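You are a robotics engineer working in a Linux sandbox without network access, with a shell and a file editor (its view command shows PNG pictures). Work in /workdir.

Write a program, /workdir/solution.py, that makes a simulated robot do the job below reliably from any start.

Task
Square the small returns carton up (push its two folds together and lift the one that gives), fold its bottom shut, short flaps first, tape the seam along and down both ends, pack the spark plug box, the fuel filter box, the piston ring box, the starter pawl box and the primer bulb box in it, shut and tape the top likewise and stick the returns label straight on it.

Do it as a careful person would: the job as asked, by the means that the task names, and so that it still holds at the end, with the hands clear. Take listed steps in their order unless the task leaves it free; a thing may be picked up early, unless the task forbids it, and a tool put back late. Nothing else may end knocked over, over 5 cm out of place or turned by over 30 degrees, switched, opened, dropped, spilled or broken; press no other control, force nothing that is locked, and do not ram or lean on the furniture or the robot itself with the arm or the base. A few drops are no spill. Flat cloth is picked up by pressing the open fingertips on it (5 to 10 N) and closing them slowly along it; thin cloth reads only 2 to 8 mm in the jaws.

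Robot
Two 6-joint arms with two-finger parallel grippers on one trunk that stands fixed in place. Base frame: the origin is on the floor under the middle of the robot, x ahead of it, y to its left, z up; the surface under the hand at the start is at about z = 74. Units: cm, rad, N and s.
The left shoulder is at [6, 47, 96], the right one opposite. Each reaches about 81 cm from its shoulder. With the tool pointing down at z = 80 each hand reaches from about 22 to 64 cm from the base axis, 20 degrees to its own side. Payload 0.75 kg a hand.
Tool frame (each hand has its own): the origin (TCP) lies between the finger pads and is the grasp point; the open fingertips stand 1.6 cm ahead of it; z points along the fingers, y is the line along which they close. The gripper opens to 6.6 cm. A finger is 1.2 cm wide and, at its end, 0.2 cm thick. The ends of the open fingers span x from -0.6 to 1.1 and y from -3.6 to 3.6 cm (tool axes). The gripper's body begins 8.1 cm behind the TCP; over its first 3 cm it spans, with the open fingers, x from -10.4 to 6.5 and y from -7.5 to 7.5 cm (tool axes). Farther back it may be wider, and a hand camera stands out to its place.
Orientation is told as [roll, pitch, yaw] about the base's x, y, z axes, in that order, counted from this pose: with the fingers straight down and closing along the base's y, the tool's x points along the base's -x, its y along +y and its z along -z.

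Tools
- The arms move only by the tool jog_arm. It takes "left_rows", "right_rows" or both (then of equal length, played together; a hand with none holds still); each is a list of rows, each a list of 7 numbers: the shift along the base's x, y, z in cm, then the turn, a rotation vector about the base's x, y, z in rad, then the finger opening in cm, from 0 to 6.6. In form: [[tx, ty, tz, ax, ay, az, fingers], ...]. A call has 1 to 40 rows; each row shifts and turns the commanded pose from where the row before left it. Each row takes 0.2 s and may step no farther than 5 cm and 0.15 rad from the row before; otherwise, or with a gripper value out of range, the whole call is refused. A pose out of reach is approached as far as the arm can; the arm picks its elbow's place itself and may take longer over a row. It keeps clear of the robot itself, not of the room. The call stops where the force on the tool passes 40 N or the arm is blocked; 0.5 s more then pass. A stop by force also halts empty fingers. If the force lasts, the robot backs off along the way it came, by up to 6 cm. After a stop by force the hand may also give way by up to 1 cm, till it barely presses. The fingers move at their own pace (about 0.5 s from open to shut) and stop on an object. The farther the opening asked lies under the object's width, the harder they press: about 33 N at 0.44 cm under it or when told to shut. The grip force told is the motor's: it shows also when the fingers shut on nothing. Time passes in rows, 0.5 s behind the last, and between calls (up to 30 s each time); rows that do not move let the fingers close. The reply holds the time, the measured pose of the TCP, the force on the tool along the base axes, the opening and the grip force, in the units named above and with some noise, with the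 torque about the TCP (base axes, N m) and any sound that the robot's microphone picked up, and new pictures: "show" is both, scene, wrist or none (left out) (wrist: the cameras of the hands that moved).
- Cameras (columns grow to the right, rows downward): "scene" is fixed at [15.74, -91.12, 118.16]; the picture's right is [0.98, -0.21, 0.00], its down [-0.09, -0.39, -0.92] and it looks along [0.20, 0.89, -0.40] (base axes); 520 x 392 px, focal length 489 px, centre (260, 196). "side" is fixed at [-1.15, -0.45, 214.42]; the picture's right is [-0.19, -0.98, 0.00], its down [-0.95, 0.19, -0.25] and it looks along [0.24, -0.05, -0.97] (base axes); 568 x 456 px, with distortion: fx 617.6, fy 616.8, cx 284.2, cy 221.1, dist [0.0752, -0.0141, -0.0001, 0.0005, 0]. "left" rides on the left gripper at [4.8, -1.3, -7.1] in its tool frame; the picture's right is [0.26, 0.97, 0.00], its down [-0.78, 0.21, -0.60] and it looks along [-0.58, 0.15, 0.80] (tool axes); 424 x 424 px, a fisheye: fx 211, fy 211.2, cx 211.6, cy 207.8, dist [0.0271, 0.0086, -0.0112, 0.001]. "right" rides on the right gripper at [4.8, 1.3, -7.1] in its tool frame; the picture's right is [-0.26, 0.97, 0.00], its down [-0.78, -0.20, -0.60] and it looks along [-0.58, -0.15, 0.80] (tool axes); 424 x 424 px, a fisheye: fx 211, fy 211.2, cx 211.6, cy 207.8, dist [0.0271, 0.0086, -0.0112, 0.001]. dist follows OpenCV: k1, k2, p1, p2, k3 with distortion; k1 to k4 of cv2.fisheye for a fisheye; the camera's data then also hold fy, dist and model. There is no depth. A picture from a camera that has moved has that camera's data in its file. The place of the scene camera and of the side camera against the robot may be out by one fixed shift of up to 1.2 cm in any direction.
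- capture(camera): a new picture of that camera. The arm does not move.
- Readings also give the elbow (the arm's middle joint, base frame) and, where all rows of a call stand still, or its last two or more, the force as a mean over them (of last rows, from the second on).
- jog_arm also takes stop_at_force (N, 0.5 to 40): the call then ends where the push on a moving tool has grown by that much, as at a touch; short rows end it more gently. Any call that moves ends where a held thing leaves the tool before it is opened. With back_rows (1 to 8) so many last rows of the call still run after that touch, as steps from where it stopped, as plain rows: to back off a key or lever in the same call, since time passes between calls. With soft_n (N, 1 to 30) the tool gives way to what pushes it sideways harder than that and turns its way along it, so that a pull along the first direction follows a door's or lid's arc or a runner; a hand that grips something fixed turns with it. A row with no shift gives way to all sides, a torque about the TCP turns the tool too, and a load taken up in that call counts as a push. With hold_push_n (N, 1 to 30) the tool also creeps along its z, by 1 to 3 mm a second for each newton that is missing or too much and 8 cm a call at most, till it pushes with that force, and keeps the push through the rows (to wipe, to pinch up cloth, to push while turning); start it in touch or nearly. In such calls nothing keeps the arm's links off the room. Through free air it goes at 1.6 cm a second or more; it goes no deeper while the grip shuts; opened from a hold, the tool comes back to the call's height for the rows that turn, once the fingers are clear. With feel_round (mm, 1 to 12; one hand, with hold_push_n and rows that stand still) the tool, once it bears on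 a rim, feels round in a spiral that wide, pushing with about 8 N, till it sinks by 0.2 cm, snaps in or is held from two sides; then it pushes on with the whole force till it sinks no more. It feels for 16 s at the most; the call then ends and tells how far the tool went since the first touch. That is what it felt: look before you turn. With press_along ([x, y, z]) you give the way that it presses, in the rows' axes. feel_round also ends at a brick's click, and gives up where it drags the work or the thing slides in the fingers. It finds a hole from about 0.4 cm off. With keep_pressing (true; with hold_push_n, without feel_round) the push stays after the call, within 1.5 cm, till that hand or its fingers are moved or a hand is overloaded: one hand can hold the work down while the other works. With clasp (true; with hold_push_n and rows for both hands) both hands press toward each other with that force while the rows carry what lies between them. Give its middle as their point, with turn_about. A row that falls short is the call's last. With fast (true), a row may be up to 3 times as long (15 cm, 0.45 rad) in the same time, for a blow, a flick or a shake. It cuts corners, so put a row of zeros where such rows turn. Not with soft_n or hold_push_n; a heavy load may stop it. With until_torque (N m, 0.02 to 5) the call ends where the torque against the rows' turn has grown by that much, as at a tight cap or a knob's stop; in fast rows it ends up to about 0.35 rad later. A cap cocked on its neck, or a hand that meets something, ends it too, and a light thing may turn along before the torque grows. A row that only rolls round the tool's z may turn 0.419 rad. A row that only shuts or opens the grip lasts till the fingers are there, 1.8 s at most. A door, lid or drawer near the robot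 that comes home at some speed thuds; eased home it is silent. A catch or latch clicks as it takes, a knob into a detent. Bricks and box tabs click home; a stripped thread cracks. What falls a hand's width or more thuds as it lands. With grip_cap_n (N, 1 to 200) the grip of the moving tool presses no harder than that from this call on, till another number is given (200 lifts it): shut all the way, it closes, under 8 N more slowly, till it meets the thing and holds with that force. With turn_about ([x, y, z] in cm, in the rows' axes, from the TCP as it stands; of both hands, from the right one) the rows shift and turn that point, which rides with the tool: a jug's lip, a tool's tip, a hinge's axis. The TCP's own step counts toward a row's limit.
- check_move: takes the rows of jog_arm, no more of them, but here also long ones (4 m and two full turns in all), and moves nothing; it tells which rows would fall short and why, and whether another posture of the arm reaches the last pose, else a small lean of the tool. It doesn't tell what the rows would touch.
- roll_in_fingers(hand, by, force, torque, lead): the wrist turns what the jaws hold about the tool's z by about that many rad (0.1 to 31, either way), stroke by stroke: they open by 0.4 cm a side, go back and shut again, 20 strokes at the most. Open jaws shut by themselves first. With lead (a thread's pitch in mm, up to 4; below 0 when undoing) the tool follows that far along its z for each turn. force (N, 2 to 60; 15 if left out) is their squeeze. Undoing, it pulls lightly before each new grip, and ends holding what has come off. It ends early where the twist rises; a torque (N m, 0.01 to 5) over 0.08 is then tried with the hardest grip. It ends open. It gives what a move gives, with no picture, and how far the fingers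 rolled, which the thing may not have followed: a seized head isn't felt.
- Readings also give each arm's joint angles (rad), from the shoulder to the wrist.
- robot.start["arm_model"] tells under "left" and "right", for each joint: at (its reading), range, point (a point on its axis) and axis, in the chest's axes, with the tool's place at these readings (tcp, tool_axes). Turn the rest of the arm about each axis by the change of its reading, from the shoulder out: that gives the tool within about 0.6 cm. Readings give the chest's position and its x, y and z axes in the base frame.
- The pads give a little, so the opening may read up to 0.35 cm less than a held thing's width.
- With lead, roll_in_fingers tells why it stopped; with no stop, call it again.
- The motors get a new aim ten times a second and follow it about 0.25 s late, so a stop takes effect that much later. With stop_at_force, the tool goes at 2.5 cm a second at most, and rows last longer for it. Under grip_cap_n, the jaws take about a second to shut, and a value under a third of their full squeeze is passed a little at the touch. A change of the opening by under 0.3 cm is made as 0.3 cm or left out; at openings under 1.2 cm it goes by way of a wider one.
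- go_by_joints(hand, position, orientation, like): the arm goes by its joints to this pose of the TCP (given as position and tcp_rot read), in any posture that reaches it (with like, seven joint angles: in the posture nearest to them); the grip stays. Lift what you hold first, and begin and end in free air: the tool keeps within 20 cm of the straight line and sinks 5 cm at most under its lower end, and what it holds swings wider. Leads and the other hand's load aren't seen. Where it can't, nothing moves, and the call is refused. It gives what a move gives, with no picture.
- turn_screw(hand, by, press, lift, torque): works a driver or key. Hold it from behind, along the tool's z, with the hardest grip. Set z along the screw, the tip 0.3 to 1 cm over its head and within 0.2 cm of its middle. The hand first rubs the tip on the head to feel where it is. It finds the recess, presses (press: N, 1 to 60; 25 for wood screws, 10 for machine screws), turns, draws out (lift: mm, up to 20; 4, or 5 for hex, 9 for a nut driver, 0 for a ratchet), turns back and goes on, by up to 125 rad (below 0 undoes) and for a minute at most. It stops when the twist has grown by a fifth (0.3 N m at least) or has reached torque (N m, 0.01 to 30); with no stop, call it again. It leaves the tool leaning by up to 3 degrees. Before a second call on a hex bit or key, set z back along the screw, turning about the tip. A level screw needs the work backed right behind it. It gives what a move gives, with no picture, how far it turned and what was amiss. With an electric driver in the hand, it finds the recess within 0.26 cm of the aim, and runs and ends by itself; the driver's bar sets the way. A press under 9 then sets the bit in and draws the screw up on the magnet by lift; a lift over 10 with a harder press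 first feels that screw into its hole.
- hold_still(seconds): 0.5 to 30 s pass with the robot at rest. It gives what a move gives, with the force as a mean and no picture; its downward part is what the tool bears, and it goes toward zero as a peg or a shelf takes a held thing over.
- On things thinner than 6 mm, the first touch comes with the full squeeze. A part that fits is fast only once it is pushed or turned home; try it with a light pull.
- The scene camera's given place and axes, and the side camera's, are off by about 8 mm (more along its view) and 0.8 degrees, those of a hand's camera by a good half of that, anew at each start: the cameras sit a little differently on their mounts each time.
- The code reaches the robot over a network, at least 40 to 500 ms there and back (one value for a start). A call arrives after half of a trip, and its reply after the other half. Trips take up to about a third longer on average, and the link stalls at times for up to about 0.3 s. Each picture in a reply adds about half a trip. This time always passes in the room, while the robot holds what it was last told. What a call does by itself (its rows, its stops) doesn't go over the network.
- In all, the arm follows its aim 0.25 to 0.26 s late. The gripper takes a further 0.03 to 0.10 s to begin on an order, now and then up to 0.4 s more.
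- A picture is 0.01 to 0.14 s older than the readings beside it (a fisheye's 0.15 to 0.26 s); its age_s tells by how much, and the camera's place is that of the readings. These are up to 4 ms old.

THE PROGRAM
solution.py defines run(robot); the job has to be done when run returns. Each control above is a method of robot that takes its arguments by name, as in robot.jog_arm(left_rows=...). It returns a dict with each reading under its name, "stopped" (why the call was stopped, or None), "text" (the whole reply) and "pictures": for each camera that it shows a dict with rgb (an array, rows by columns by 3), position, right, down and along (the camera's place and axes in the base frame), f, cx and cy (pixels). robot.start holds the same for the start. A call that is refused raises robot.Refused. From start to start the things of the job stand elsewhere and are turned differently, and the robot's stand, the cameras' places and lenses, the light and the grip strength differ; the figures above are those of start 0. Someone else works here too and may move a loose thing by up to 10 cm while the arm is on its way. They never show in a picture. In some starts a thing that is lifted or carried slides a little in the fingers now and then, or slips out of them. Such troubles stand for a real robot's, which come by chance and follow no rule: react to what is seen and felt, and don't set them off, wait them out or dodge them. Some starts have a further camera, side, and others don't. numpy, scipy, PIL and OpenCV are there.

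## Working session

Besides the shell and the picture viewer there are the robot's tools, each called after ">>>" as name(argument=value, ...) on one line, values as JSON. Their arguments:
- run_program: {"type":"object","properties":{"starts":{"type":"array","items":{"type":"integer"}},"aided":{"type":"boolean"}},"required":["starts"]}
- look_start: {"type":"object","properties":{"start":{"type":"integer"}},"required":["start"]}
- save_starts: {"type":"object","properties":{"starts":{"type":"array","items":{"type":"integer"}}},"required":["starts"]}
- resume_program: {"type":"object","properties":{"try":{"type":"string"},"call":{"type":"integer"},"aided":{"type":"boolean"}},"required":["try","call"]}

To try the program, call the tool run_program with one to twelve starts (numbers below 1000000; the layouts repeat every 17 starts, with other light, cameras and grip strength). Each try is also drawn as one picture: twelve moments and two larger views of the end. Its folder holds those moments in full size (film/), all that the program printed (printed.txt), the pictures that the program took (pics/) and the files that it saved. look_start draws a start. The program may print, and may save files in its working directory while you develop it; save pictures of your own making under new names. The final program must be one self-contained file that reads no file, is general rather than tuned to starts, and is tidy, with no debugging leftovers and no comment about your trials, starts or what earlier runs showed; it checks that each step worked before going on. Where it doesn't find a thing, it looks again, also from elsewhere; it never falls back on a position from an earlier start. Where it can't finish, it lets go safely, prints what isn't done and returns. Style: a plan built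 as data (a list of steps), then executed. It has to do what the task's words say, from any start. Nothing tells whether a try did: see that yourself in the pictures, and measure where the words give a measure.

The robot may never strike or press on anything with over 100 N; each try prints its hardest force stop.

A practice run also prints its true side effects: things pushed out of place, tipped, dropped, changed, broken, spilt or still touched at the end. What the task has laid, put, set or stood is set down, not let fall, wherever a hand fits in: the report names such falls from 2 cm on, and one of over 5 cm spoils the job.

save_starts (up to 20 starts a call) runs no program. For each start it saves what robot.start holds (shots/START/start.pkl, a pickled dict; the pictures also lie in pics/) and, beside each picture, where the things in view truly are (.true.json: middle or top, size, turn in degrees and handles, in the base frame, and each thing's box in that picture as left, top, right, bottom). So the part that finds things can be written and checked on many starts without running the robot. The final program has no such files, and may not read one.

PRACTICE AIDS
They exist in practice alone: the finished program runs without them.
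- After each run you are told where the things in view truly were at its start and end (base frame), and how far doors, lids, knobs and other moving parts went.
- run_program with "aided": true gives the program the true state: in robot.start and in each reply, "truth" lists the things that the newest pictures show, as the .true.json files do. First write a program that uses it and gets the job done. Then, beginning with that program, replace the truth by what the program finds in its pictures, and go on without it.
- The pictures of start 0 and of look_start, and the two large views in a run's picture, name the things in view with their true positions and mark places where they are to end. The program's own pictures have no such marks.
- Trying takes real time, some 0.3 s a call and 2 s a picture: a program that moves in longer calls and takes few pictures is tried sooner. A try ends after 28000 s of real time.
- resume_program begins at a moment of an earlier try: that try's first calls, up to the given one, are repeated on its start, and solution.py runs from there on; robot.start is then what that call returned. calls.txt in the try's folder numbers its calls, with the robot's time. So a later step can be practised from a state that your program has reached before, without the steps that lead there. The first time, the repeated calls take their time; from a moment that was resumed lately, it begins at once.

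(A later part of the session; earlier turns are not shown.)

```bash
cd /workdir && cat src/d2_fit.py src/d3_eyes.py
```

```text
# ---------------------------------------------------------------- fitting shapes to pictures

ROUNDS = 1, 0.35, 0.12  # a fit searches over these shares of its spread, one after the other


def seen_marks(view, parts, watched):
    """The marks on the watched parts' edges that this picture shows: a function from the parts to their points, and their directions."""
    marks = {k: parts[k].marks(view.p, 5 * norm(parts[k].p - view.p) / view.focal[0]) for k in watched}
    points = lambda parts: np.vstack([parts[k].p + local * parts[k].half @ parts[k].R.T for k, (local, _) in marks.items()])
    owner = np.repeat(np.arange(len(marks)), [len(local) for local, _ in marks.values()])
    at = points(parts)
    seen = sample(view.clear, view.project(at)) > 0.9
    for k, part in parts.items():
        seen &= ~part.hides(view.p, at) | np.array([other == k for other in marks])[owner]
    along = np.vstack([way @ parts[k].R.T for k, (_, way) in marks.items()])
    return lambda parts: points(parts)[seen], along[seen], np.array([parts[k].p for k in marks])[owner[seen]]


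def edges_across(view, pixels, normals, reach, colour):
    """For lines across the marks, from outside to inside in half pixels: how clearly an edge of a thing of this colour lies at each place."""
    at = pixels[:, None] + np.arange(-reach, reach + 0.1, 0.5)[:, None] * normals[:, None]
    along = normals[:, None, ::-1] * vec(-1, 1)
    sx, sy = (sum(sample(slope, at + t * along) for t in (-1.5, 0, 1.5)) / 3 for slope in view.slopes)
    nx, ny = normals.T[..., None, None].astype(np.float32)
    across, aside, tone = sx * nx + sy * ny, sy * nx - sx * ny, sample(view.tone, at)
    steep = np.linalg.norm(across, axis=-1)
    peak = (steep >= np.roll(steep, 1, 1)) & (steep > np.roll(steep, -1, 1))
    contrast = np.maximum(0, steep - 2 * np.linalg.norm(aside, axis=-1)) / np.exp(tone).mean(-1)
    found = peak * contrast / (contrast + 0.04) * (0.3 + 0.7 * np.roll(colour(tone), -5, 1)) * sample(view.clear, at)
    found[:, :2] = found[:, -5:] = 0
    return found


def fit(views, model, x, spread, colour, watched=None, rounds=ROUNDS):
    """The values near x at which the edges of model(x), a dict of solids, lie best on edges in the pictures.
    Tells them, the share of the marks that find an edge, and how many marks there are."""
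    rng, x, spread = np.random.default_rng(0), np.array(x, float), np.array(spread, float)
    for share in rounds:
        parts, nudged = model(x), [model(x + 0.01 * share * spread * d) for d in np.eye(len(x))]
        lines = []
        for view in views:
            points, along, middles = seen_marks(view, parts, watched or list(parts))
            pixels, normals = view.normals(points(parts), along)
            normals *= np.where(((view.project(middles) - pixels) * normals).sum(1) < 0, -1, 1)[:, None]
            lines.append((view, pixels, normals, np.column_stack([((view.project(points(other)) - pixels) * normals).sum(1) * 100 for other in nudged])))
        J = np.vstack([line[3] for line in lines])
        if len(J) < 8:
            return x, 0.0, len(J)
        travel = np.percentile(np.linalg.norm(J, axis=1), 85)
        reach, width = int(min(2.2 * travel, 34)) + 6, np.clip(travel / 6, 0.9, 2.5)
        found = np.vstack([edges_across(*line[:3], reach, colour) for line in lines if len(line[1])])
        table = np.max([np.roll(found, k, 1) * math.exp(-0.5 * (k / 2 / width) ** 2) for k in range(-int(5 * width), int(5 * width) + 1)], axis=0)
        table[:, [0, -1]] = 0
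        support = lambda tries: table[np.arange(len(J)), np.clip(np.rint(2 * (tries @ J.T + reach)).astype(int), 0, 4 * reach)].mean(1)
        tries = rng.normal(size=(12 * 4 ** min(len(x), 4), len(x)))
        for blur in (0.3, 0.2, 0.12, 0.07, 0.04, 0.02):
            best = tries[np.argsort(0.004 * (tries ** 2).sum(1) - support(tries))[:10]]
            tries = np.vstack([best, np.repeat(best, 5 * len(x), axis=0) + blur * rng.normal(size=(50 * len(x), len(x)))])
        x = x + best[0] * share * spread
    return x, float(support(best[:1])[0]), len(J)


def search(views, colour, shape, height, low, high, turns, count=4, skip=()):
    """The likeliest places and turns, between two corners of the table, of a patch of this colour whose shape is that of these solids."""
    cell = 0.4
    grid = np.stack(np.meshgrid(np.arange(low[0], high[0], cell), np.arange(low[1], high[1], cell), [height], indexing='ij'), -1)[:, :, 0]
    weights = [sample(view.clear, view.project(grid)) / ((grid - view.p) ** 2).sum(-1) ** 2 for view in views]
    plan = sum(w * colour(sample(view.tone, view.project(grid))) for view, w in zip(views, weights)) / (sum(weights) + 1e-12)
    for solid in skip:
        plan *= solid.distance(grid * vec(1, 1, 0) + solid.p[2] * EZ) > 1
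    steps = cell * np.arange(-1, 1.001, 1 / int((max(np.abs(solid.corners()).max() for solid in shape) + 4) / cell))
    steps = steps / (steps[1] - steps[0]) * cell
    stencil = np.stack(np.meshgrid(steps, steps, [0], indexing='ij'), -1)[:, :, 0]
    scores = []
    for turn in turns:
        away = np.min([solid.distance(stencil @ rot(EZ, turn) + solid.p[2] * EZ) for solid in shape], axis=0)
        inside, round_it = away < 0, (away > 0.6) & (away < 2.5)
        scores.append(cv2.filter2D(plan, -1, inside / inside.sum() - 1.3 * round_it / round_it.sum(), borderType=cv2.BORDER_CONSTANT))
    scores, places = np.array(scores), []
    for _ in range(count):
        k, i, j = np.unravel_index(scores.argmax(), scores.shape)
        places.append((vec(*grid[i, j, :2], turns[k]), scores[k, i, j]))
        scores[:, np.linalg.norm(grid - grid[i, j], axis=-1) < 4] = -1
    return places


def best_fit(views, model, starts, spread, colour, enough, watched=None, rounds=ROUNDS):
    """Fits from one start after the other, till enough of the marks find an edge."""
    best = None, -1, 0
    for x in starts:
        best = max(best, fit(views, model, x, spread, colour, watched, rounds), key=lambda result: result[1])
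        if best[1] > enough:
            break
    return best


# ---------------------------------------------------------------- what the things look like

def is_white(tone):
    light, red, yellow = shades(tone)
    return ramp(red + yellow, 0.24, 0.14) * ramp(red + yellow, -0.2, -0.1) * ramp(light, 4.6, 5.0)


def is_card(tone):
    _, red, yellow = shades(tone)
    return ramp(yellow, 0.2, 0.28) * ramp(red, 0.05, 0.13)


def is_red(tone):
    _, red, yellow = shades(tone)
    return ramp(red - yellow, 0.15, 0.4)


def is_green(tone):
    _, red, yellow = shades(tone)
    return ramp(yellow - red, 0.15, 0.35) * ramp(red, 0.05, -0.05)


def is_blue(tone):
    return ramp(shades(tone)[2], -0.03, -0.15)


def is_yellow(tone):
    _, red, yellow = shades(tone)
    return ramp(yellow - red, 0.2, 0.4) * ramp(red, 0, 0.08)


def is_gun(tone):
    return np.maximum(is_red(tone), is_card(tone))


def flat_carton(x):
    n = heading(x[2] + 90)
    return Carton(vec(x[0], x[1], MAT + 0.61), np.column_stack([n, EZ, np.cross(n, EZ)]), 2)


def placed(c, x):
    """The carton moved on the table to x: its middle, its turn and, where given, the angle between its walls."""
    moved = copy.copy(c)
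    moved.p, moved.R, moved.angle = vec(x[0], x[1], c.p[2]), rot(EZ, x[2]) @ c.R, x[3] if len(x) > 3 else c.angle
    return moved


def folded(c, flap, angle):
    moved = copy.copy(c)
    moved.flaps = {**c.flaps, flap: angle}
    return moved


def gun_parts(p, G):
    return {'handle': Solid(p + G @ HANDLE, G, (12.75, 2.0, 3.1)), 'roll': Drum(p + G @ ROLL, G, (2 * ROLL_RADIUS, 2 * ROLL_RADIUS, 4.77)),
            'hub': Drum(p + G @ (ROLL + 2.41 * EZ), G, (7.58, 7.58, 0.2)), 'roller': Drum(p + G @ ROLLER, G, (2.34, 2.34, 5.0))}


def lying(x, height):
    return vec(x[0], x[1], height), rot(EZ, x[2])


def fallen(x):
    """The gun's pose for x: its roll's place, its turn, its roll's height, how far its nose points up and how far it is rolled about its length."""
    G = rot(EZ, x[2]) @ rot(EY, -x[4]) @ rot(EX, x[5])
    return vec(x[0], x[1], x[3]) - G @ ROLL, G


def at_rest(place, roll):
    """That x for a gun that rests on the table at a place, rolled so far: flat, overturned or on an edge."""
    height, pitch = (np.interp(roll, (0, 90, 180, 270), values, period=360) for values in ((3.05, 5.9, 2.6, 5.42), (0, 6.8, 0, 20.6)))
    return vec(*place[:3], TABLE + height, pitch, roll)


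class Kind:
    """How a thing looks as it lies at x (its place and turn): its solids, its colour, its top's height and the turns that it may have."""

    def __init__(self, shape, colour, height, turns, printed=False):
        self.shape, self.colour, self.height, self.turns = shape, colour, height, turns
        self.rim = (lambda tone: np.maximum(colour(tone), 0.7 * is_white(tone))) if printed else colour

    def refit(self, views, x, doubt=1.0):
        spread = vec(0.6, 0.6, min(9, 40 / max(solid.half.max() for solid in self.shape(x).values())))
        return fit(views, self.shape, x, spread * doubt, self.rim)[:2]

    def find(self, views, low, high, skip):
        """Searches the table between two corners: the thing's place and turn, and the share of its edges that are seen."""
        solids = list(self.shape(np.zeros(3)).values())
        fits = [(*self.refit(views, vec(*x[:2], turn)), score) for x, score in search(views, self.colour, solids, self.height, low, high, self.turns, skip=skip)
                for turn in (x[2], *(turn for turn in self.turns if turn % 30 == 0)) if score > 0.1]
        return max(fits, key=lambda result: result[1] + result[2] / 2, default=(None, 0))[:2]


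def box_kind(size, colour):
    return Kind(lambda x: {'box': Solid(*lying(x, TABLE + size[2] / 2), size)}, colour, TABLE + size[2] - 0.3, range(0, 180, 15), True)


class FallenGun:
    """How the gun looks in any pose on the table. It is searched for by its red handle."""

    colour = staticmethod(is_red)

    @staticmethod
    def shape(x):
        p, G = fallen(x)
        return {**gun_parts(p, G), 'plate': Blade(p + G @ vec(5.05, -1.45, -2.75), G, (17.9, 7.7, 0.3))}

    def refit(self, views, x, doubt=1.0):
        return fit(views, self.shape, x, doubt * vec(0.8, 0.8, 4, 0.5, 4, 8), is_gun, ['handle', 'roll', 'hub', 'roller'], (1, 0.5, 0.25, 0.1))[:2]

    def find(self, views, low, high, skip):
        fits, bar = [], [Solid(np.zeros(3), np.eye(3), (12, 2.6, 3))]
        for (*middle, turn), score in search(views, is_red, bar, TABLE + 3, low, high, range(0, 180, 6), 3, skip):
            for turn, roll in itertools.product((turn, turn + 180), range(0, 360, 30) if score > 0.1 else ()):
                x = at_rest((0, 0, turn), roll)
                x[:2] = middle + (fallen(x)[1] @ (ROLL - HANDLE))[:2]
                fits.append(self.refit(views, x))
            if any(support > 0.42 for _, support in fits):
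                break
        return self.refit(views, max(fits, key=lambda result: result[1])[0], 0.6) if fits else (None, 0)


KINDS = {'flat carton': Kind(lambda x: {key: solid for key, solid in flat_carton(x).panels().items() if {key, key[0]} & {'back', 'left'}},
                             is_card, MAT + 1, range(-50, 51, 5)),
         'tape gun': Kind(lambda x: gun_parts(*lying(x, TABLE + GUN_HALF)), is_gun, TABLE + 4.5, range(-60, 81, 10)),
         'fallen gun': FallenGun(),
         'label': Kind(lambda x: {'label': Solid(*lying(x, FEEDER_TOP), (*LABEL, 0.02))}, is_white, FEEDER_TOP, range(-70, 71, 10)),
         **{name: box_kind(size, colour) for (name, size), colour in zip(BOXES.items(), (is_yellow, is_green, is_red, is_blue, is_white))}}


def refit_carton(views, c, loose=2):
    x, support, _ = fit(views, lambda x: placed(c, x).panels(), vec(*c.p[:2], 0, c.angle), (1.2, 1.2, 7, loose), is_card, rounds=(0.15,))
    return placed(c, x), support


def find_carton(views, c, flaps, reach=0):
    """The standing carton within some cm of where it is thought to be, with the angles of these flaps, and the share of its edges that are seen."""
    loose = 8 if max(c.flaps.values()) < 45 else 2
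    steady = [key for key in c.panels() if key not in flaps]
    shifts = sorted(itertools.product(range(-reach, reach + 1, 4), repeat=2), key=norm)
    changes = (0, 0), (-16, 0), (16, 0), (0, -2 * loose), (0, 2 * loose), (-35, 0), (35, 0)
    starts = [vec(*c.p[:2], 0, c.angle) + (*shift, *change) for change in changes for shift in shifts]
    x = best_fit(views, lambda x: placed(c, x).panels(), starts, (1.2, 1.2, 7, loose), is_card, 0.35, steady)[0]
    c = placed(c, x)
    for flap in flaps:
        angles = [c.flaps[flap] + d for d in range(-96, 13, 12) if -45 < c.flaps[flap] + d] + [0]
        tries = [fit(views, lambda x: folded(c, flap, x[0]).panels(), [angle], [5], is_card, [flap], (1, 0.3)) for angle in angles]
        angle = max(tries, key=lambda result: (result[1] - 0.15) * result[2] - 0.1 * abs(result[0][0] - c.flaps[flap]))[0][0]
        c = folded(c, flap, angle)
    return refit_carton(views, c, loose)


def find_held_gun(views, pose, held, around):
    """How the gun lies in the hand at this pose, near how it is thought to, and the share of its edges that are seen."""
    def in_hand(x):
        turn = turned(np.radians(x[3:]))
        return x[:3] + turn @ held[0], turn @ held[1]

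    def model(x):
        roller, G = in_hand(x)
        G = pose[1] @ G
        return {**gun_parts(pose[0] + pose[1] @ roller - G @ ROLLER, G), **around}

    def pivoted(turn, slide):
        return vec(*((rot(EY, turn) - np.eye(3)) @ held[0] + slide), 0, turn, 0)

    slides = 0 * EX, 1.3 * EZ, 1.3 * EX, 2.6 * EZ, -1.3 * EX, 2.6 * EX
    starts = [pivoted(turn, slide) for turns in ((0, 6, -6), (12, -12, 20, -20)) for slide in slides for turn in turns]
    x, support, _ = best_fit(views, model, starts, (0.4, 0.12, 0.35, 1.5, 3, 1.2), is_gun, 0.33, list(gun_parts(*held)), (1, 0.5, 0.25, 0.1))
    return in_hand(x), support


def find_held_label(views, tips, way):
    """For the label that hangs from these fingertips toward a level way: its shift to the left, its turn, and the share of its edges that are seen."""
    def model(x):
        aside, turn, onward, rise, droop = x
        level = rot(EZ, azimuth(way) + turn)
        axes = level @ rot(EY, droop)
        return {'label': Solid(tips + aside * np.cross(EZ, way) + level @ vec(onward, 0, rise) + 3.5 * axes[:, 0], axes, (7, LABEL[1], 0.02))}

    starts = [(0, turn, 3, -0.5, 29) for turn in (0, -12, 12, -24, 24)]
    x, support, _ = best_fit(views, model, starts, (0.6, 5, 0.5, 0.4, 4), is_white, 0.55, rounds=(1, 0.5, 0.25, 0.12))
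    return x[0], x[1], support


def tape_contrast(view, point, along, out):
    """How much the middle of a face of the carton differs in shade from the card on both sides of it, as it does under tape."""
    pixels = view.project(point + vec(-0.9, 0.9, -1.5, 1.5, -3.5, 3.5, -4, 4)[:, None, None] * np.cross(out, along) + vec(-0.4, 0, 0.4)[:, None] * along)
    if unit(view.p - point) @ out < 0.2 or sample(view.clear, pixels).min() < 0.9:
        return 0.0
    middle, sides = np.median(np.stack(shades(sample(view.tone, pixels)), -1).reshape(2, -1, 3), axis=1)
    return norm((middle - sides) * vec(0.5, 1.5, 1))


# ---------------------------------------------------------------- looking

# Poses from which both hands look at the mat: the way and lean of the fingers, their spin, their distance, and whether the wrist is bent back.
TOUR = ((35, 40, 0, 26, False), (110, 25, -60, 26, False), (95, 55, 30, 34, False),
        (95, 55, -150, 34, True), (35, 40, -120, 26, True), (35, 40, 90, 26, True))
# Poses from which the right hand looks over its side of the table: the place, and the way and lean of the fingers. The left hand mirrors them.
SURVEY = (((36, -35, 100), EY, 8), ((50, -33, 97), EX, 8))
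WIDER_SURVEY = (((42, -18, 104), EX, 8), ((30, -42, 95), EX, 8), ((48, -44, 95), EY, 8))
FAR_SURVEY = (((44, -24, 104), EX, 18), ((57, -28, 102), EX, 22), ((49, -46, 102), EX, 15))
WORKSPACE = vec(14, -64), vec(82, 64)
SEEN = 0.35  # the share of its edges by which a thing counts as seen


class Eyes:
    """Finds the things in the pictures of the hands' cameras, and keeps where they were last seen."""

    def __init__(self, hands):
        self.hands = hands
        self.mat = None
        self.places = {}

    def views(self, *hands):
        H = self.hands
        return [View(H[hand], H[HANDS[hand == 'left']], H.call('capture', camera=hand)['pictures'][hand]) for hand in hands or HANDS]

    def survey(self, poses, hands=HANDS):
        views = []
        for place, way, lean in poses:
            mirrors = {hand: vec(1, SIDE[hand], 1) for hand in hands}
            self.hands.swing(**{hand: (place * mirror, tool(leaning(way * mirror, lean), x=-EX), OPEN) for hand, mirror in mirrors.items()})
            views += self.views(*hands)
        return views

    def calibrate(self):
        """Looks at the mat from many poses to learn how the arms and cameras are off, and tells all that was seen."""
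        views = []
        for middle in (vec(42, 0, MAT), vec(39, 3, MAT)):
            for way, lean, spin, distance, bent in TOUR:
                fingers = {hand: leaning(heading(SIDE[hand] * way), lean) for hand in HANDS}
                self.hands.swing(bent=bent, **{hand: (middle - distance * z, rot(z, SIDE[hand] * spin) @ tool(z, x=-EZ), OPEN) for hand, z in fingers.items()})
                views += self.views()
            views += self.survey(SURVEY)
            flaws, mat, misfit = calibrate(views)
            if misfit < 0.3:
                break
        else:
            raise Failed('the mat is not seen well enough')
        self.mat = mat
        for hand in HANDS:
            self.hands[hand].adopt(flaws[hand])
        for view in views:
            view.other.calibrate(flaws[view.other.hand])
            view.mask()
        return views

    def solids(self, but=()):
        """The things on the table, as they were last seen."""
        solids = [solid for name, x in self.places.items() if name not in but for solid in KINDS[name].shape(x).values()]
        if 'label' in self.places and 'label' not in but:
            p, R = lying(self.places['label'], (TABLE + FEEDER_TOP) / 2)
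            solids.append(Solid(p + 2.6 * R[:, 0], R, (12, 12, FEEDER_TOP - TABLE)))
        return solids

    def obstacles(self, but=()):
        """The table, the robot's own deck, the leaning board behind the mat, and the things."""
        mat, lean = vec(38, 2, MAT) if self.mat is None else self.mat, rot(EY, 30)
        return [Solid(mat + vec(21, 0, -10.2 + 8 * (not self.places)), np.eye(3), (80, 200, 20)), Solid(vec(-13, 0, 63.3), np.eye(3), (60, 160, 40)),
                Solid(mat + vec(18, 2, 0) + 15 * lean[:, 2], lean, (0.5, 46, 30))] + self.solids(but)

    def spot(self, name, views, near=None):
        """Looks for a thing in these pictures, near a place or all over the table, and notes where it lies. Tells whether it is there."""
        low, high = WORKSPACE if near is None else (near[:2] - 16, near[:2] + 16)
        skip = self.solids(but=[name]) + [Solid(self.mat, np.eye(3), (31, 41, 1))] * (KINDS[name].colour is is_green)
        x, support = KINDS[name].find(views, low, high, skip)
        if support > SEEN:
            self.places[name] = x
        return support > SEEN

    def find(self, name, views=()):
        """Finds a thing in the pictures given, or else looks round for it."""
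        if views and self.spot(name, views):
            return
        views = self.survey(SURVEY)
        if not self.spot(name, views) and not self.spot(name, views + self.survey(WIDER_SURVEY)):
            raise Failed('the %s is not to be seen' % name)

    def still_there(self, name, *hands):
        """Looks at a thing again and notes where it is now. Tells whether it lay about where it was thought to."""
        views, old = self.views(*hands), self.places[name]
        x, support = KINDS[name].refit(views, old, 0.6)
        if support > SEEN:
            self.places[name] = x
        elif not self.spot(name, views, old):
            self.find(name)
            return False
        new = self.places[name]
        return norm((new - old)[:2]) < 1.5 and abs(wrap(new[2] - old[2])) < 12

    def redness(self, hand, *patches):
        """How red, against green, each of these patches of points is in a hand's picture."""
        view, = self.views(hand)
        return [np.median(shades(sample(view.tone, view.project(points)))[1]) for points in patches]

    def carton(self, c, flaps):
        """Finds the standing carton and the angles of these flaps: where it is thought to be, then round that place, then from elsewhere."""
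        views = self.views()
        for reach, poses, enough in ((0, (), 0.3), (8, (), 0.27), (12, SURVEY[:1], 0.22)):
            views += self.survey(poses)
            found, support = find_carton(views, c, flaps, reach)
            if support > enough:
                return found
        raise Failed('the carton is not to be seen standing on the mat')

    def rather(self, other, c):
        """Whether the carton looks more like this other one than as it is thought to be."""
        views = self.views()
        return refit_carton(views, other)[1] > refit_carton(views, c)[1] + 0.04

    def held_gun(self, held, around):
        """How the gun lies in the right hand."""
        for _ in range(2):
            found, support = find_held_gun(self.views(), self.hands['right'].pose, held, around)
            if support > 0.22:
                return found
        raise Failed('the tape gun is not to be seen in the hand')

    def held_label(self, way):
        """How far the label in the left hand is shifted to the left and turned."""
        aside, turn, support = find_held_label(self.views('right'), self.hands['left'].pose[0], way)
        if support < SEEN:
            raise Failed('the label is not to be seen in the hand')
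        return aside, turn

    def label(self, x, height, *hands):
        """The label's place and turn, if it lies flat near x at this height."""
        model = lambda x: {'label': Solid(*lying(x, height), (*LABEL, 0.02))}
        x, support, _ = best_fit(self.views(*hands), model, [x + turn * EZ for turn in (0, -12, 12)], (1, 1, 6), is_white, SEEN)
        return x if support > SEEN else None

    def packed(self, hand, c, name, x):
        """Whether a box is seen near x on the carton's floor."""
        model = lambda x: {**c.panels(), name: Solid(*lying(x, FLOOR + BOXES[name][2] / 2), BOXES[name])}
        colour = lambda tone: np.maximum(KINDS[name].colour(tone), 1 - is_card(tone))
        return fit(self.views(hand), model, x, (0.6, 0.6, 7), colour, [name])[1] > 0.2

    @staticmethod
    def taped(views, c, end):
        """Which spots of the seam are taped, from its middle toward an end (-1 or 1) and down the wall there."""
        way = end * c.seam
        spots = [(c.top + s * way, way, EZ) for s in (np.arange(6) + 0.5) * LONG / 12]
        spots += [(c.top + (LONG / 2 + BOARD) * way - h * EZ, EZ, way) for h in (1.1, 2.8, 4.2)]
        return [max(tape_contrast(view, *spot) for view in views) > 0.07 for spot in spots]
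```

```bash
cd /workdir && sed -n 1,440p src/e_steps.py
```

```text
# ---------------------------------------------------------------- squaring the carton up

STANDING = MAT + HINGE['long'] + FLAP  # the height of the carton's middle when it stands on its open flaps
UPRIGHT = MAT + RIM  # and when it stands on its shut bottom
SEAM = 122  # the way that the seam runs while both hands and the tape gun work on it
UPSIDE_DOWN = np.column_stack([EY, EX, -EZ])


Taken = collections.namedtuple('Taken', 'name hand width place pose bent')  # a thing in a hand, and where and how it was taken


class Job:
    """What the robot knows."""

    def __init__(self, robot):
        self.hands = Hands(robot, self.obstacles)
        self.eyes = Eyes(self.hands)
        self.carton = None
        self.gun_home = None
        self.gun_tilt = 0
        self.held = None
        self.taken = None

    @property
    def spot(self):
        """Where on the mat the carton is worked on: clear of the board behind it, and within reach."""
        x = self.eyes.mat[0]
        return vec(x - np.interp(x, (36, 48), (0.5, 5.5)), 2.5, 0)

    def obstacles(self, but=()):
        return self.eyes.obstacles(but) + (list(self.carton.panels().values()) if self.carton else [])

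    def look(self, *walls):
        """Finds the standing carton anew, and the angles of these walls' upper flaps."""
        self.carton = self.eyes.carton(self.carton, [(wall, self.carton.up) for wall in walls])
        return self.carton

    def parked(self, hand):
        """The hand stands back from the carton, with its camera on it."""
        z = leaning(heading(62 * SIDE[hand]), 45)
        return self.spot + 84 * EZ - 31 * z, tool(z, x=-EZ), OPEN

    def park(self, *hands):
        self.hands.swing(**{hand: self.parked(hand) for hand in hands or HANDS})

    def reach_for(self, name, hand, bent, poses):
        """Swings a hand to the first of the poses() at a thing and moves it on through the others, looking from each.
        Tells whether the thing lay still."""
        self.hands.swing(**{hand: poses()[0]}, bent=bent)
        for k in range(1, len(poses())):
            if not self.eyes.still_there(name, hand):
                return False
            self.hands.settle(**{hand: poses()[k]})
        return self.eyes.still_there(name, hand)

    def take(self, name, hand, width):
        """Shuts a hand on a thing, whose width must then be felt."""
        arm = self.hands[hand]
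        before = arm.grip
        self.hands.move(**{hand: (None, None, 0)}, wait=4)
        self.taken = Taken(name, hand, width, self.eyes.places.pop(name), arm.aim, arm.q[4] < 0)
        if not self.holds():
            self.release(before, self.taken.place)
            raise Failed('the jaws do not shut on the %s' % name)

    def holds(self):
        return -0.5 < self.hands[self.taken.hand].opening - self.taken.width < 0.5

    def release(self, opening, place=None):
        """Opens the hand that has taken a thing, which then lies at this place on the table, if at any."""
        arm, name, self.taken = self.hands[self.taken.hand], self.taken.name, None
        arm.load, arm.cargo = EMPTY, np.zeros((0, 3))
        if place is not None:
            self.eyes.places[name] = place
        self.hands.move(**{arm.hand: (None, None, min(OPEN, opening))}, wait=3)


def get_ready(job):
    views = job.eyes.calibrate()
    for name in ('flat carton', 'tape gun', 'label', *BOXES):
        job.eyes.find(name, views[-16 if name == 'flat carton' else -4:])
    job.gun_home = job.eyes.places['tape gun']


def on_short_wall(c, hand, along_wall, lean, press):
    """Open fingertips on a short wall, so far from its front edge, with the tool leaning toward its back edge."""
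    middle, out, along, _ = c.wall(hand)
    x = out * sind(lean) - along * cosd(lean)
    return middle + out * (BOARD - press) + along * (along_wall - SHORT / 2) + 0.6 * x, tool(-out * cosd(lean) - along * sind(lean), x=x), OPEN


def askew(c, leans=(4, 4), press=0.3):
    """The hold in which the two hands work the walls against each other."""
    return {'left': on_short_wall(c, 'left', 3.5, leans[0], press), 'right': on_short_wall(c, 'right', 12.5, leans[1], press)}


class Opening:
    """The hands' poses while the flat carton is pushed against the left fingertips, opened to an angle and shifted inward."""

    def __init__(self, place, higher=0.0):
        c = flat_carton(place)
        self.axes, self.higher, self.fold = c.R, higher, vec(*(c.p + ((LONG + SHORT) / 2 + 0.6) * c.seam)[:2], MAT)

    def carton(self, angle, shift=0):
        n = self.axes[:, 0]
        return Carton(self.fold - n * (shift + LONG / 2) + BOARD * EZ + SHORT / 2 * (EZ * sind(angle) - n * cosd(angle)), self.axes, angle)

    def at_folds(self, angle, radius, lift=0.0):
        n = self.axes[:, 0]
        left = tool(leaning(-n, np.interp(angle, (15, 50), (24, 35))), x=n)
        right = tool(leaning(n, np.interp(angle, (2, 30, 50), (35, 45, 60))), x=-n)
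        wall, out = EZ * sind(angle) - n * cosd(angle), -n * sind(angle) - EZ * cosd(angle)
        edge = self.fold - LONG * n + BOARD * EZ + radius * wall + np.interp(angle, (20, 50), (-self.higher, BOARD)) * out
        return {'left': (self.fold + n * 0.6 * (left[:, 0] @ n) + EZ * (lift - 0.15 - 0.6 * left[2, 0]), left, OPEN),
                'right': (edge + 0.6 * right[:, 0] + EZ * lift, right, OPEN)}

    def on_walls(self, angle, shift, left_at, right_at, left_tilt, right_tilt, press=0.2):
        c = self.carton(angle, shift)
        return {'left': on_short_wall(c, 'left', left_at, angle - left_tilt, press),
                'right': on_short_wall(c, 'right', right_at, 180 - angle - right_tilt, press)}

    def on_right_wall(self, angle, radii):
        middle, _, along, _ = self.carton(angle).wall('right')
        return np.array([middle + (radius - SHORT / 2) * along + aside * self.axes[:, 2] for radius in radii for aside in (-7, -4, 0, 4, 7)])

    def lifting(self):
        return [self.at_folds(*row) for row in ((2, 14.2), (8, 14.1), (15, 14.0), (25, 13.9), (40, 14.0), (50, 14.3))]

    def raising(self):
        return [self.on_walls(*row) for row in ((50, 0, 1, 14.8, 38, 60), (50, 0.5, 3.5, 14.8, 42, 62), (58, 3, 3.5, 14.8, 46, 66), (68, 5.5, 3.5, 14.8, 50, 72),
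                                                (80, 7.5, 3.5, 14.8, 55, 85), (90, 8.5, 3.5, 12.5, 60, 85), (100, 8.5, 3.5, 12.5, 64, 76, 0.3))]

    def room(self, solids):
        poses = [self.at_folds(2, 16.6)] + self.lifting() + self.raising()
        points = np.vstack([p + hand_points(grip) @ R.T for pose in poses for p, R, grip in pose.values()])
        return min(solid.distance(points).min() for solid in solids)


def slide_carton(job):
    """Both hands press on the flat carton and slide it to a place on the mat where they have room beside its folds."""
    H, eyes = job.hands, job.eyes
    middle, solids = vec(max(job.spot[0], eyes.mat[0] - 3), eyes.mat[1] - 1.5, 0), eyes.solids(but=['flat carton'])
    merit = lambda place: min(Opening(place).room(solids), 1.5) - 0.12 * norm((place - middle)[:2])
    goal = max((middle + (x, y, 0) for x in (-1.5, 0, 1.5, 3) for y in range(-3, 5)), key=merit)

    def on_top(place, height):
        p, n = vec(*place[:2], MAT + 1 + height), heading(place[2] + 90)
        return {hand: (p - SIDE[hand] * 11 * n, tool(leaning(SIDE[hand] * n, 25), x=-SIDE[hand] * n), OPEN) for hand in HANDS}

    for attempt in range(5):
        job.park()
        eyes.still_there('flat carton')
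        place = eyes.places['flat carton']
        if norm((place - goal)[:2]) < 3 and abs(place[2]) < 4 + attempt and merit(place) > merit(goal) - 0.4 - 0.3 * attempt:
            return
        H.swing(**on_top(place, 8))
        H.move(**on_top(place, 1))
        H.move(**on_top(place, -0.5 - 0.2 * attempt), step=0.6, wait=2)
        H.move(**on_top(goal, -0.5 - 0.2 * attempt), step=0.7, turn=0.03, wait=1)
        H.move(**on_top(goal, 8))
        eyes.places['flat carton'] = goal
    raise Failed('the flat carton does not slide')


def push_folds(job):
    """The left fingertips stop one fold while the right ones push and lift the other, till the carton lies open."""
    H, eyes, higher = job.hands, job.eyes, 0.0
    for _ in range(8):
        slide_carton(job)
        opening = Opening(eyes.places['flat carton'], higher)
        H.swing(**opening.at_folds(2, 16.6, 6))
        if not eyes.still_there('flat carton'):
            continue
        H.settle(**opening.at_folds(2, 16.6, 1.4))
        H.move(**opening.at_folds(2, 16.6), step=0.5)
        H.follow(opening.lifting()[:1], step=0.4, wait=1)
        H.follow(opening.lifting()[1:5], step=0.8, wait=1)
        wall, beneath = eyes.redness('right', opening.on_right_wall(40, (3, 4, 5, 6)), opening.on_right_wall(0, (7, 9, 11)))
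        if wall > beneath + 0.27:
            break
        higher += 0.15 if beneath < -0.2 else -0.12  # the fingertips went under the fold, or over it
        H.follow(opening.lifting()[3::-1] + [opening.at_folds(2, 17), opening.at_folds(2, 17, 6)], step=0.8)
    else:
        raise Failed('the flat carton does not open')
    del eyes.places['flat carton']
    job.carton = opening.carton(100, 8.5)
    H.follow(opening.lifting()[5:] + opening.raising(), step=0.8, wait=1)


def standing(middle, angle, tip=90):
    """The carton with its short walls facing the two hands, tipped so far from lying to standing bottom up."""
    return Carton(middle, rot(EY, tip - 90) @ rot(EZ, 90 - angle) @ UPSIDE_DOWN, angle)


def stand_up(job):
    """Lifts the open carton between the hands and stands it on its top flaps."""
    H, c = job.hands, job.carton
    spot = job.spot + (STANDING + 0.1) * EZ
    high = spot + 5 * EZ
    H.follow([askew(Carton(c.p + 3 * EZ, c.R, 100), (36, 4)), askew(standing(high, 100, 0))], step=1.0, turn=0.06, wait=1)
    H.follow([askew(standing(high, 100, tip)) for tip in range(15, 91, 15)] + [askew(standing(spot, 100))], step=1.0, turn=0.08, wait=1)
    job.carton = standing(spot, 70)
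    H.move(**askew(standing(spot, 100), press=-5), step=0.8)
    H.shift(**{hand: -3 * SIDE[hand] * EY + 16 * EZ for hand in HANDS})
    job.park()
    job.look()


def astride_folds(c, off):
    """The open fingers astride the two upright folds, with one fingertip on each of a fold's walls."""
    poses, width = {}, 5.2
    for hand in HANDS:
        middle, out, short, _ = c.wall(hand)
        long, short = SIDE[hand] * c.seam, -SIDE[hand] * short
        fold = middle - short * SHORT / 2 - (long + short) * BOARD / sind(c.angle)
        most = azimuth(shoulder(hand) - fold) - 7 if hand == 'left' else 133
        way = SIDE[hand] * heading(np.clip(azimuth(c.seam) + c.angle / 2 + np.interp(c.angle, (60, 135), (0, -9)), 100, most))
        R = tool(leaning(way, 72), x=EZ)
        a, b = np.linalg.lstsq(np.column_stack([long, -short]), R[:, 1] * (width + 0.1), rcond=None)[0]
        poses[hand] = *within_reach(hand, fold + (abs(a) * long + abs(b) * short) / 2 - (off + 0.2) * way + 2.0 * EZ, R), width
    return poses


def square_up(job):
    """Pushes the two folds together well past square and holds them, so that the carton springs back to square."""
    H, spot = job.hands, job.spot + STANDING * EZ

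    def skewed(angle, share=1.0):
        seam = 106 - azimuth(vec(LONG + SHORT * cosd(angle), SHORT * sind(angle), 0))
        seam = azimuth(c.seam) + (seam - azimuth(c.seam)) * share
        return Carton(c.p + (spot - c.p) * share, rot(EZ, seam - 90) @ UPSIDE_DOWN, angle)

    for press in (0.4, 0.8, 1.2):
        c = job.carton
        H.swing(**{hand: (*within_reach(hand, p + 3 * EZ - 4 * SIDE[hand] * EY, R), grip) for hand, (p, R, grip) in astride_folds(c, 5).items()})
        H.settle(**astride_folds(c, 5), tolerance=0.4)
        H.move(**astride_folds(c, 0), step=1.2)
        H.follow([astride_folds(skewed(c.angle + (135 - c.angle) * t, min(1, 1.6 * t)), -press) for t in np.linspace(0.1, 1, 10)], step=0.8, wait=1)
        H.call('hold_still', seconds=30)
        H.follow([astride_folds(skewed(angle), 0) for angle in (125, 115, 105, 95, 88)] + [astride_folds(skewed(88), 5)], step=0.8)
        H.shift(**{hand: 5 * EZ - 5 * SIDE[hand] * EY - 2 * EX for hand in HANDS})
        job.park()
        job.carton = skewed(95)
        if job.look().angle > 84:
            return
    raise Failed('the carton does not stay square')


# ---------------------------------------------------------------- carrying the carton

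def posed(c, middle, turn=0.0, roll=0.0):
    """The carton moved to this middle, turned so far on the spot and rolled so far about the base's y."""
    moved = copy.deepcopy(c)
    moved.p, moved.R = middle, rot(EY, roll) @ rot(EZ, turn) @ c.R
    return moved


def by_walls(c, walls, press):
    """Shut fingertips on the middles of two opposite walls."""
    poses = {}
    for hand, wall in zip(HANDS, walls):
        middle, out, _, _ = c.wall(wall)
        way = SIDE[hand] * heading(90 + 0.28 * wrap(azimuth(out) - 90, 180))
        R = tool(leaning(way, 55), x=-EZ)
        poses[hand] = *within_reach(hand, middle + out * (BOARD - press + 0.6 * abs(R[:, 0] @ out) + 0.2 * abs(R[:, 1] @ out)) + 2.5 * EZ, R), 0
    return poses


def turn_carton(job, seam, half_round=False):
    """Slides the carton round between two fingertips, a quarter turn at a time, till it stands on its spot with its seam this way."""
    H = job.hands
    left = wrap(seam - azimuth(job.carton.seam), 180) - 180 * half_round
    for attempt in range(7):
        c = job.carton
        if abs(left) < 3 + attempt and norm((c.p - job.spot)[:2]) < 1.5 + 0.3 * attempt:
            job.carton = c.facing(seam)
            return
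        options = []
        for pair in (('left', 'right'), ('front', 'back')):
            walls = sorted(pair, key=lambda wall: -c.wall(wall)[1][1])
            line = azimuth(c.wall(walls[0])[1])
            turn = np.clip(line + left, 38, 138) - line
            options.append((abs(left - turn) + 0.1 * abs(line - 90) + 1000 * (not 34 < line < 142), turn, walls))
        _, turn, walls = min(options)
        goal = job.spot + c.p[2] * EZ
        path = [posed(c, c.p + (goal - c.p) * t + 0.2 * EZ, turn * t) for t in np.linspace(0, 1, 10)]
        end = posed(c, goal, turn)
        H.swing(**{hand: (*within_reach(hand, p + 9 * EZ, R), 0) for hand, (p, R, _) in by_walls(c, walls, -4).items()})
        H.settle(**by_walls(c, walls, -2))
        H.move(**by_walls(c, walls, 0.5), step=0.6, wait=1)
        H.follow([by_walls(k, walls, 0.5) for k in path + [end]], step=1.0, wait=1)
        H.move(**by_walls(end, walls, -3), step=0.8)
        H.move(**{hand: within_reach(hand, p + 9 * EZ, R) for hand, (p, R, _) in by_walls(end, walls, -4).items()})
        job.park()
        job.carton = end
        left -= turn + wrap(azimuth(job.look().seam) - azimuth(c.seam) - turn)
    raise Failed('the carton does not turn')


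def clasp(c, press, pitch=0.0):
    """Fingertips one above the other on each short wall, the tools square to them but pitched down so far."""
    poses = {}
    for hand in HANDS:
        middle, out, along, _ = c.wall(hand)
        R = rot(np.cross(out, EZ), pitch) @ tool(-out, x=-along)
        poses[hand] = middle + out * (BOARD - press + 1.75 * sind(pitch)) + 2.0 * c.R[:, 2], R, 3.5
    return poses


def turn_over(job):
    """Lifts the carton, rolls it over about its seam and sets it down on its taped bottom."""
    if job.carton.up > 0:
        return
    turn_carton(job, 90)
    H, c = job.hands, job.carton
    turn, high = 90 - azimuth(c.seam), job.spot + (STANDING + 4.5) * EZ
    H.swing(**{hand: (p + 12 * EZ, R, grip) for hand, (p, R, grip) in clasp(c, -5, 12).items()})
    H.settle(**clasp(c, -2.5, 12))
    H.move(**clasp(c, 0.7, 12), step=0.6, wait=1)
    path = [posed(c, c.p + 2 * EZ)] + [posed(c, high, turn, roll) for roll in range(0, 181, 15)] + [posed(c, job.spot + (UPRIGHT + 5) * EZ, turn, 180)]
    down = posed(c, job.spot + (UPRIGHT - 0.1) * EZ, turn, 180)
    H.follow([clasp(k, 0.7) for k in path] + [clasp(posed(down, down.p + 2 * EZ), 0.7, 18), clasp(down, 0.7, 26)], step=1.0, turn=0.07, wait=1)
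    job.carton = down
    H.move(**clasp(down, -3, 26), step=0.7)
    H.shift(**{hand: -3 * SIDE[hand] * EY + 16 * EZ for hand in HANDS})
    job.park()
    unturned = posed(job.look(), job.carton.p + (STANDING - UPRIGHT) * EZ)
    unturned.R = rot(unturned.seam, 180) @ unturned.R
    if job.eyes.rather(unturned, job.carton):
        job.carton = unturned
        raise Failed('the carton has not turned over')


# ---------------------------------------------------------------- the flaps

def fold_short_flaps(job):
    """Folds both short flaps well past shut and holds them there, so that they stay shut."""
    H = job.hands

    def on_flaps(angle, off=0.0):
        poses = {}
        for hand in HANDS:
            (hinge, way, normal), (_, out, along, _) = c.flap(hand, c.up, angle), c.wall(hand)
            away = along * np.sign(along @ c.across)
            R = tool(leaning(-out, np.interp(angle, (0, 60, 90, 150), (35, 22, 22, 2))) + 0.15 * away, x=-away)
            poses[hand] = *within_reach(hand, hinge + way * 3.7 + normal * (0.35 + off) + away * 1.5, R), 0
        return poses

    for goal in (158, 162, 166):
        c = job.carton
        start = min(c.flaps[hand, c.up] for hand in HANDS)
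        H.swing(**{hand: (*within_reach(hand, p + 7 * EZ, R), 0) for hand, (p, R, _) in on_flaps(start, 2.5).items()})
        H.settle(**on_flaps(start, 2.5))
        H.follow([on_flaps(angle) for angle in np.linspace(start, goal, 16)], step=1.0, wait=1)
        H.call('hold_still', seconds=30)
        H.follow([on_flaps(angle) for angle in np.linspace(goal, 60, 6)], step=1.5)
        H.move(**{hand: within_reach(hand, H[hand].aim[0] + 8 * EZ, H[hand].aim[1]) for hand in HANDS})
        job.park()
        c.flaps.update({(hand, c.up): 90 for hand in HANDS})
        c = job.look(*HANDS)
        if min(c.flaps[hand, c.up] for hand in HANDS) > 87:
            return
    raise Failed('the short flaps do not stay shut')


def on_long_flaps(c, angle, off, tilt, inside=False):
    """Shut fingers on the outside, or the inside, of both long flaps."""
    poses = {}
    for hand in HANDS:
        wall = c.long_wall(hand)
        (hinge, way, normal), out = c.flap(wall, c.up, angle), c.wall(wall)[1]
        R = tool(leaning(-out, tilt), x=-out if inside else out)
        side = -1 if inside else 1
        poses[hand] = *within_reach(hand, hinge + way * (5.8 if inside else 5.2) + side * normal * (BOARD / 2 + off + 0.6 * abs(R[:, 0] @ normal)), R), 0
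    return poses


def fold_long_flaps(job):
    """Folds both long flaps down on the short ones; they spring back about half way."""
    H = job.hands
    for goal in (92, 97, 102):
        c = job.carton
        walls = [c.long_wall(hand) for hand in HANDS]
        start = min(c.flaps[wall, c.up] for wall in walls)
        tilt = lambda angle: np.interp(angle, (-30, 0, 90), (62, 48, 40))
        H.swing(**{hand: (*within_reach(hand, p + 6 * EZ, R), 0) for hand, (p, R, _) in on_long_flaps(c, start, 4, tilt(start)).items()})
        H.settle(**on_long_flaps(c, start, 1.5, tilt(start)))
        H.follow([on_long_flaps(c, angle, 0, tilt(angle)) for angle in np.linspace(start, goal, 12)], step=1.0, wait=1)
        H.call('hold_still', seconds=30)
        H.follow([on_long_flaps(c, angle, 0, tilt(angle)) for angle in np.linspace(goal, 25, 5)], step=1.5)
        H.move(**{hand: within_reach(hand, H[hand].aim[0] + 6 * EZ, H[hand].aim[1]) for hand in HANDS})
        job.park()
        c.flaps.update({(wall, c.up): 52 for wall in walls})
        c = job.look(*walls)
        if min(c.flaps[wall, c.up] for wall in walls) > 42:
            return
    raise Failed('the long flaps do not fold')


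def spread_flaps(job):
    """Bends the long top flaps outward, to make room for a hand in the carton."""
    H = job.hands
    for goal in (-60, -70, -80):
        c = job.carton
        H.swing(**{hand: (*within_reach(hand, p + 6 * EZ, R), 0) for hand, (p, R, _) in on_long_flaps(c, 0, 3, 22, True).items()})
        H.settle(**on_long_flaps(c, 0, 3, 22, True))
        H.follow([on_long_flaps(c, angle, 0, 22, True) for angle in np.linspace(0, goal, 7)], step=1.0, wait=1)
        H.follow([on_long_flaps(c, angle, 0.5, 22, True) for angle in (-35, -10)], step=1.5)
        H.move(**{hand: within_reach(hand, H[hand].aim[0] + 8 * EZ, H[hand].aim[1]) for hand in HANDS})
        job.park()
        c.flaps.update({('front', 1): -28, ('back', 1): -28})
        c = job.look('front', 'back')
        if max(c.flaps['front', 1], c.flaps['back', 1]) < -18:
            return
    raise Failed('the long flaps do not stay bent outward')


# ---------------------------------------------------------------- taping

SEAM_END = LONG / 2 + BOARD
GUN_HELD = (ROLLER - GUN_GRASP) * vec(1, -1, -1), np.diag([1.0, -1, -1])  # the roller's place and the gun's axes in the hand


def gun_axes(travel, lean):
    """The gun nose down, its handle leaning so far the way that it travels."""
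    nose, side = -EZ * cosd(lean) - travel * sind(lean), EZ * sind(lean) - travel * cosd(lean)
    return np.column_stack([nose, side, np.cross(nose, side)])


def holding(job, roller, axes):
    """The right hand's pose that puts the gun's roller at this place."""
    p, R = job.held
    return roller - axes @ R.T @ p, axes @ R.T


def rearing(job, place, share):
    """The gun on its way from lying at a place to standing on its nose, which rests on the table all the while."""
    p, G = lying(place, TABLE + GUN_HALF)
    rim = p + G @ (ROLLER - GUN_HALF * EZ)
    rim = rim - share * max(0, rim[0] - 66) * EX
```

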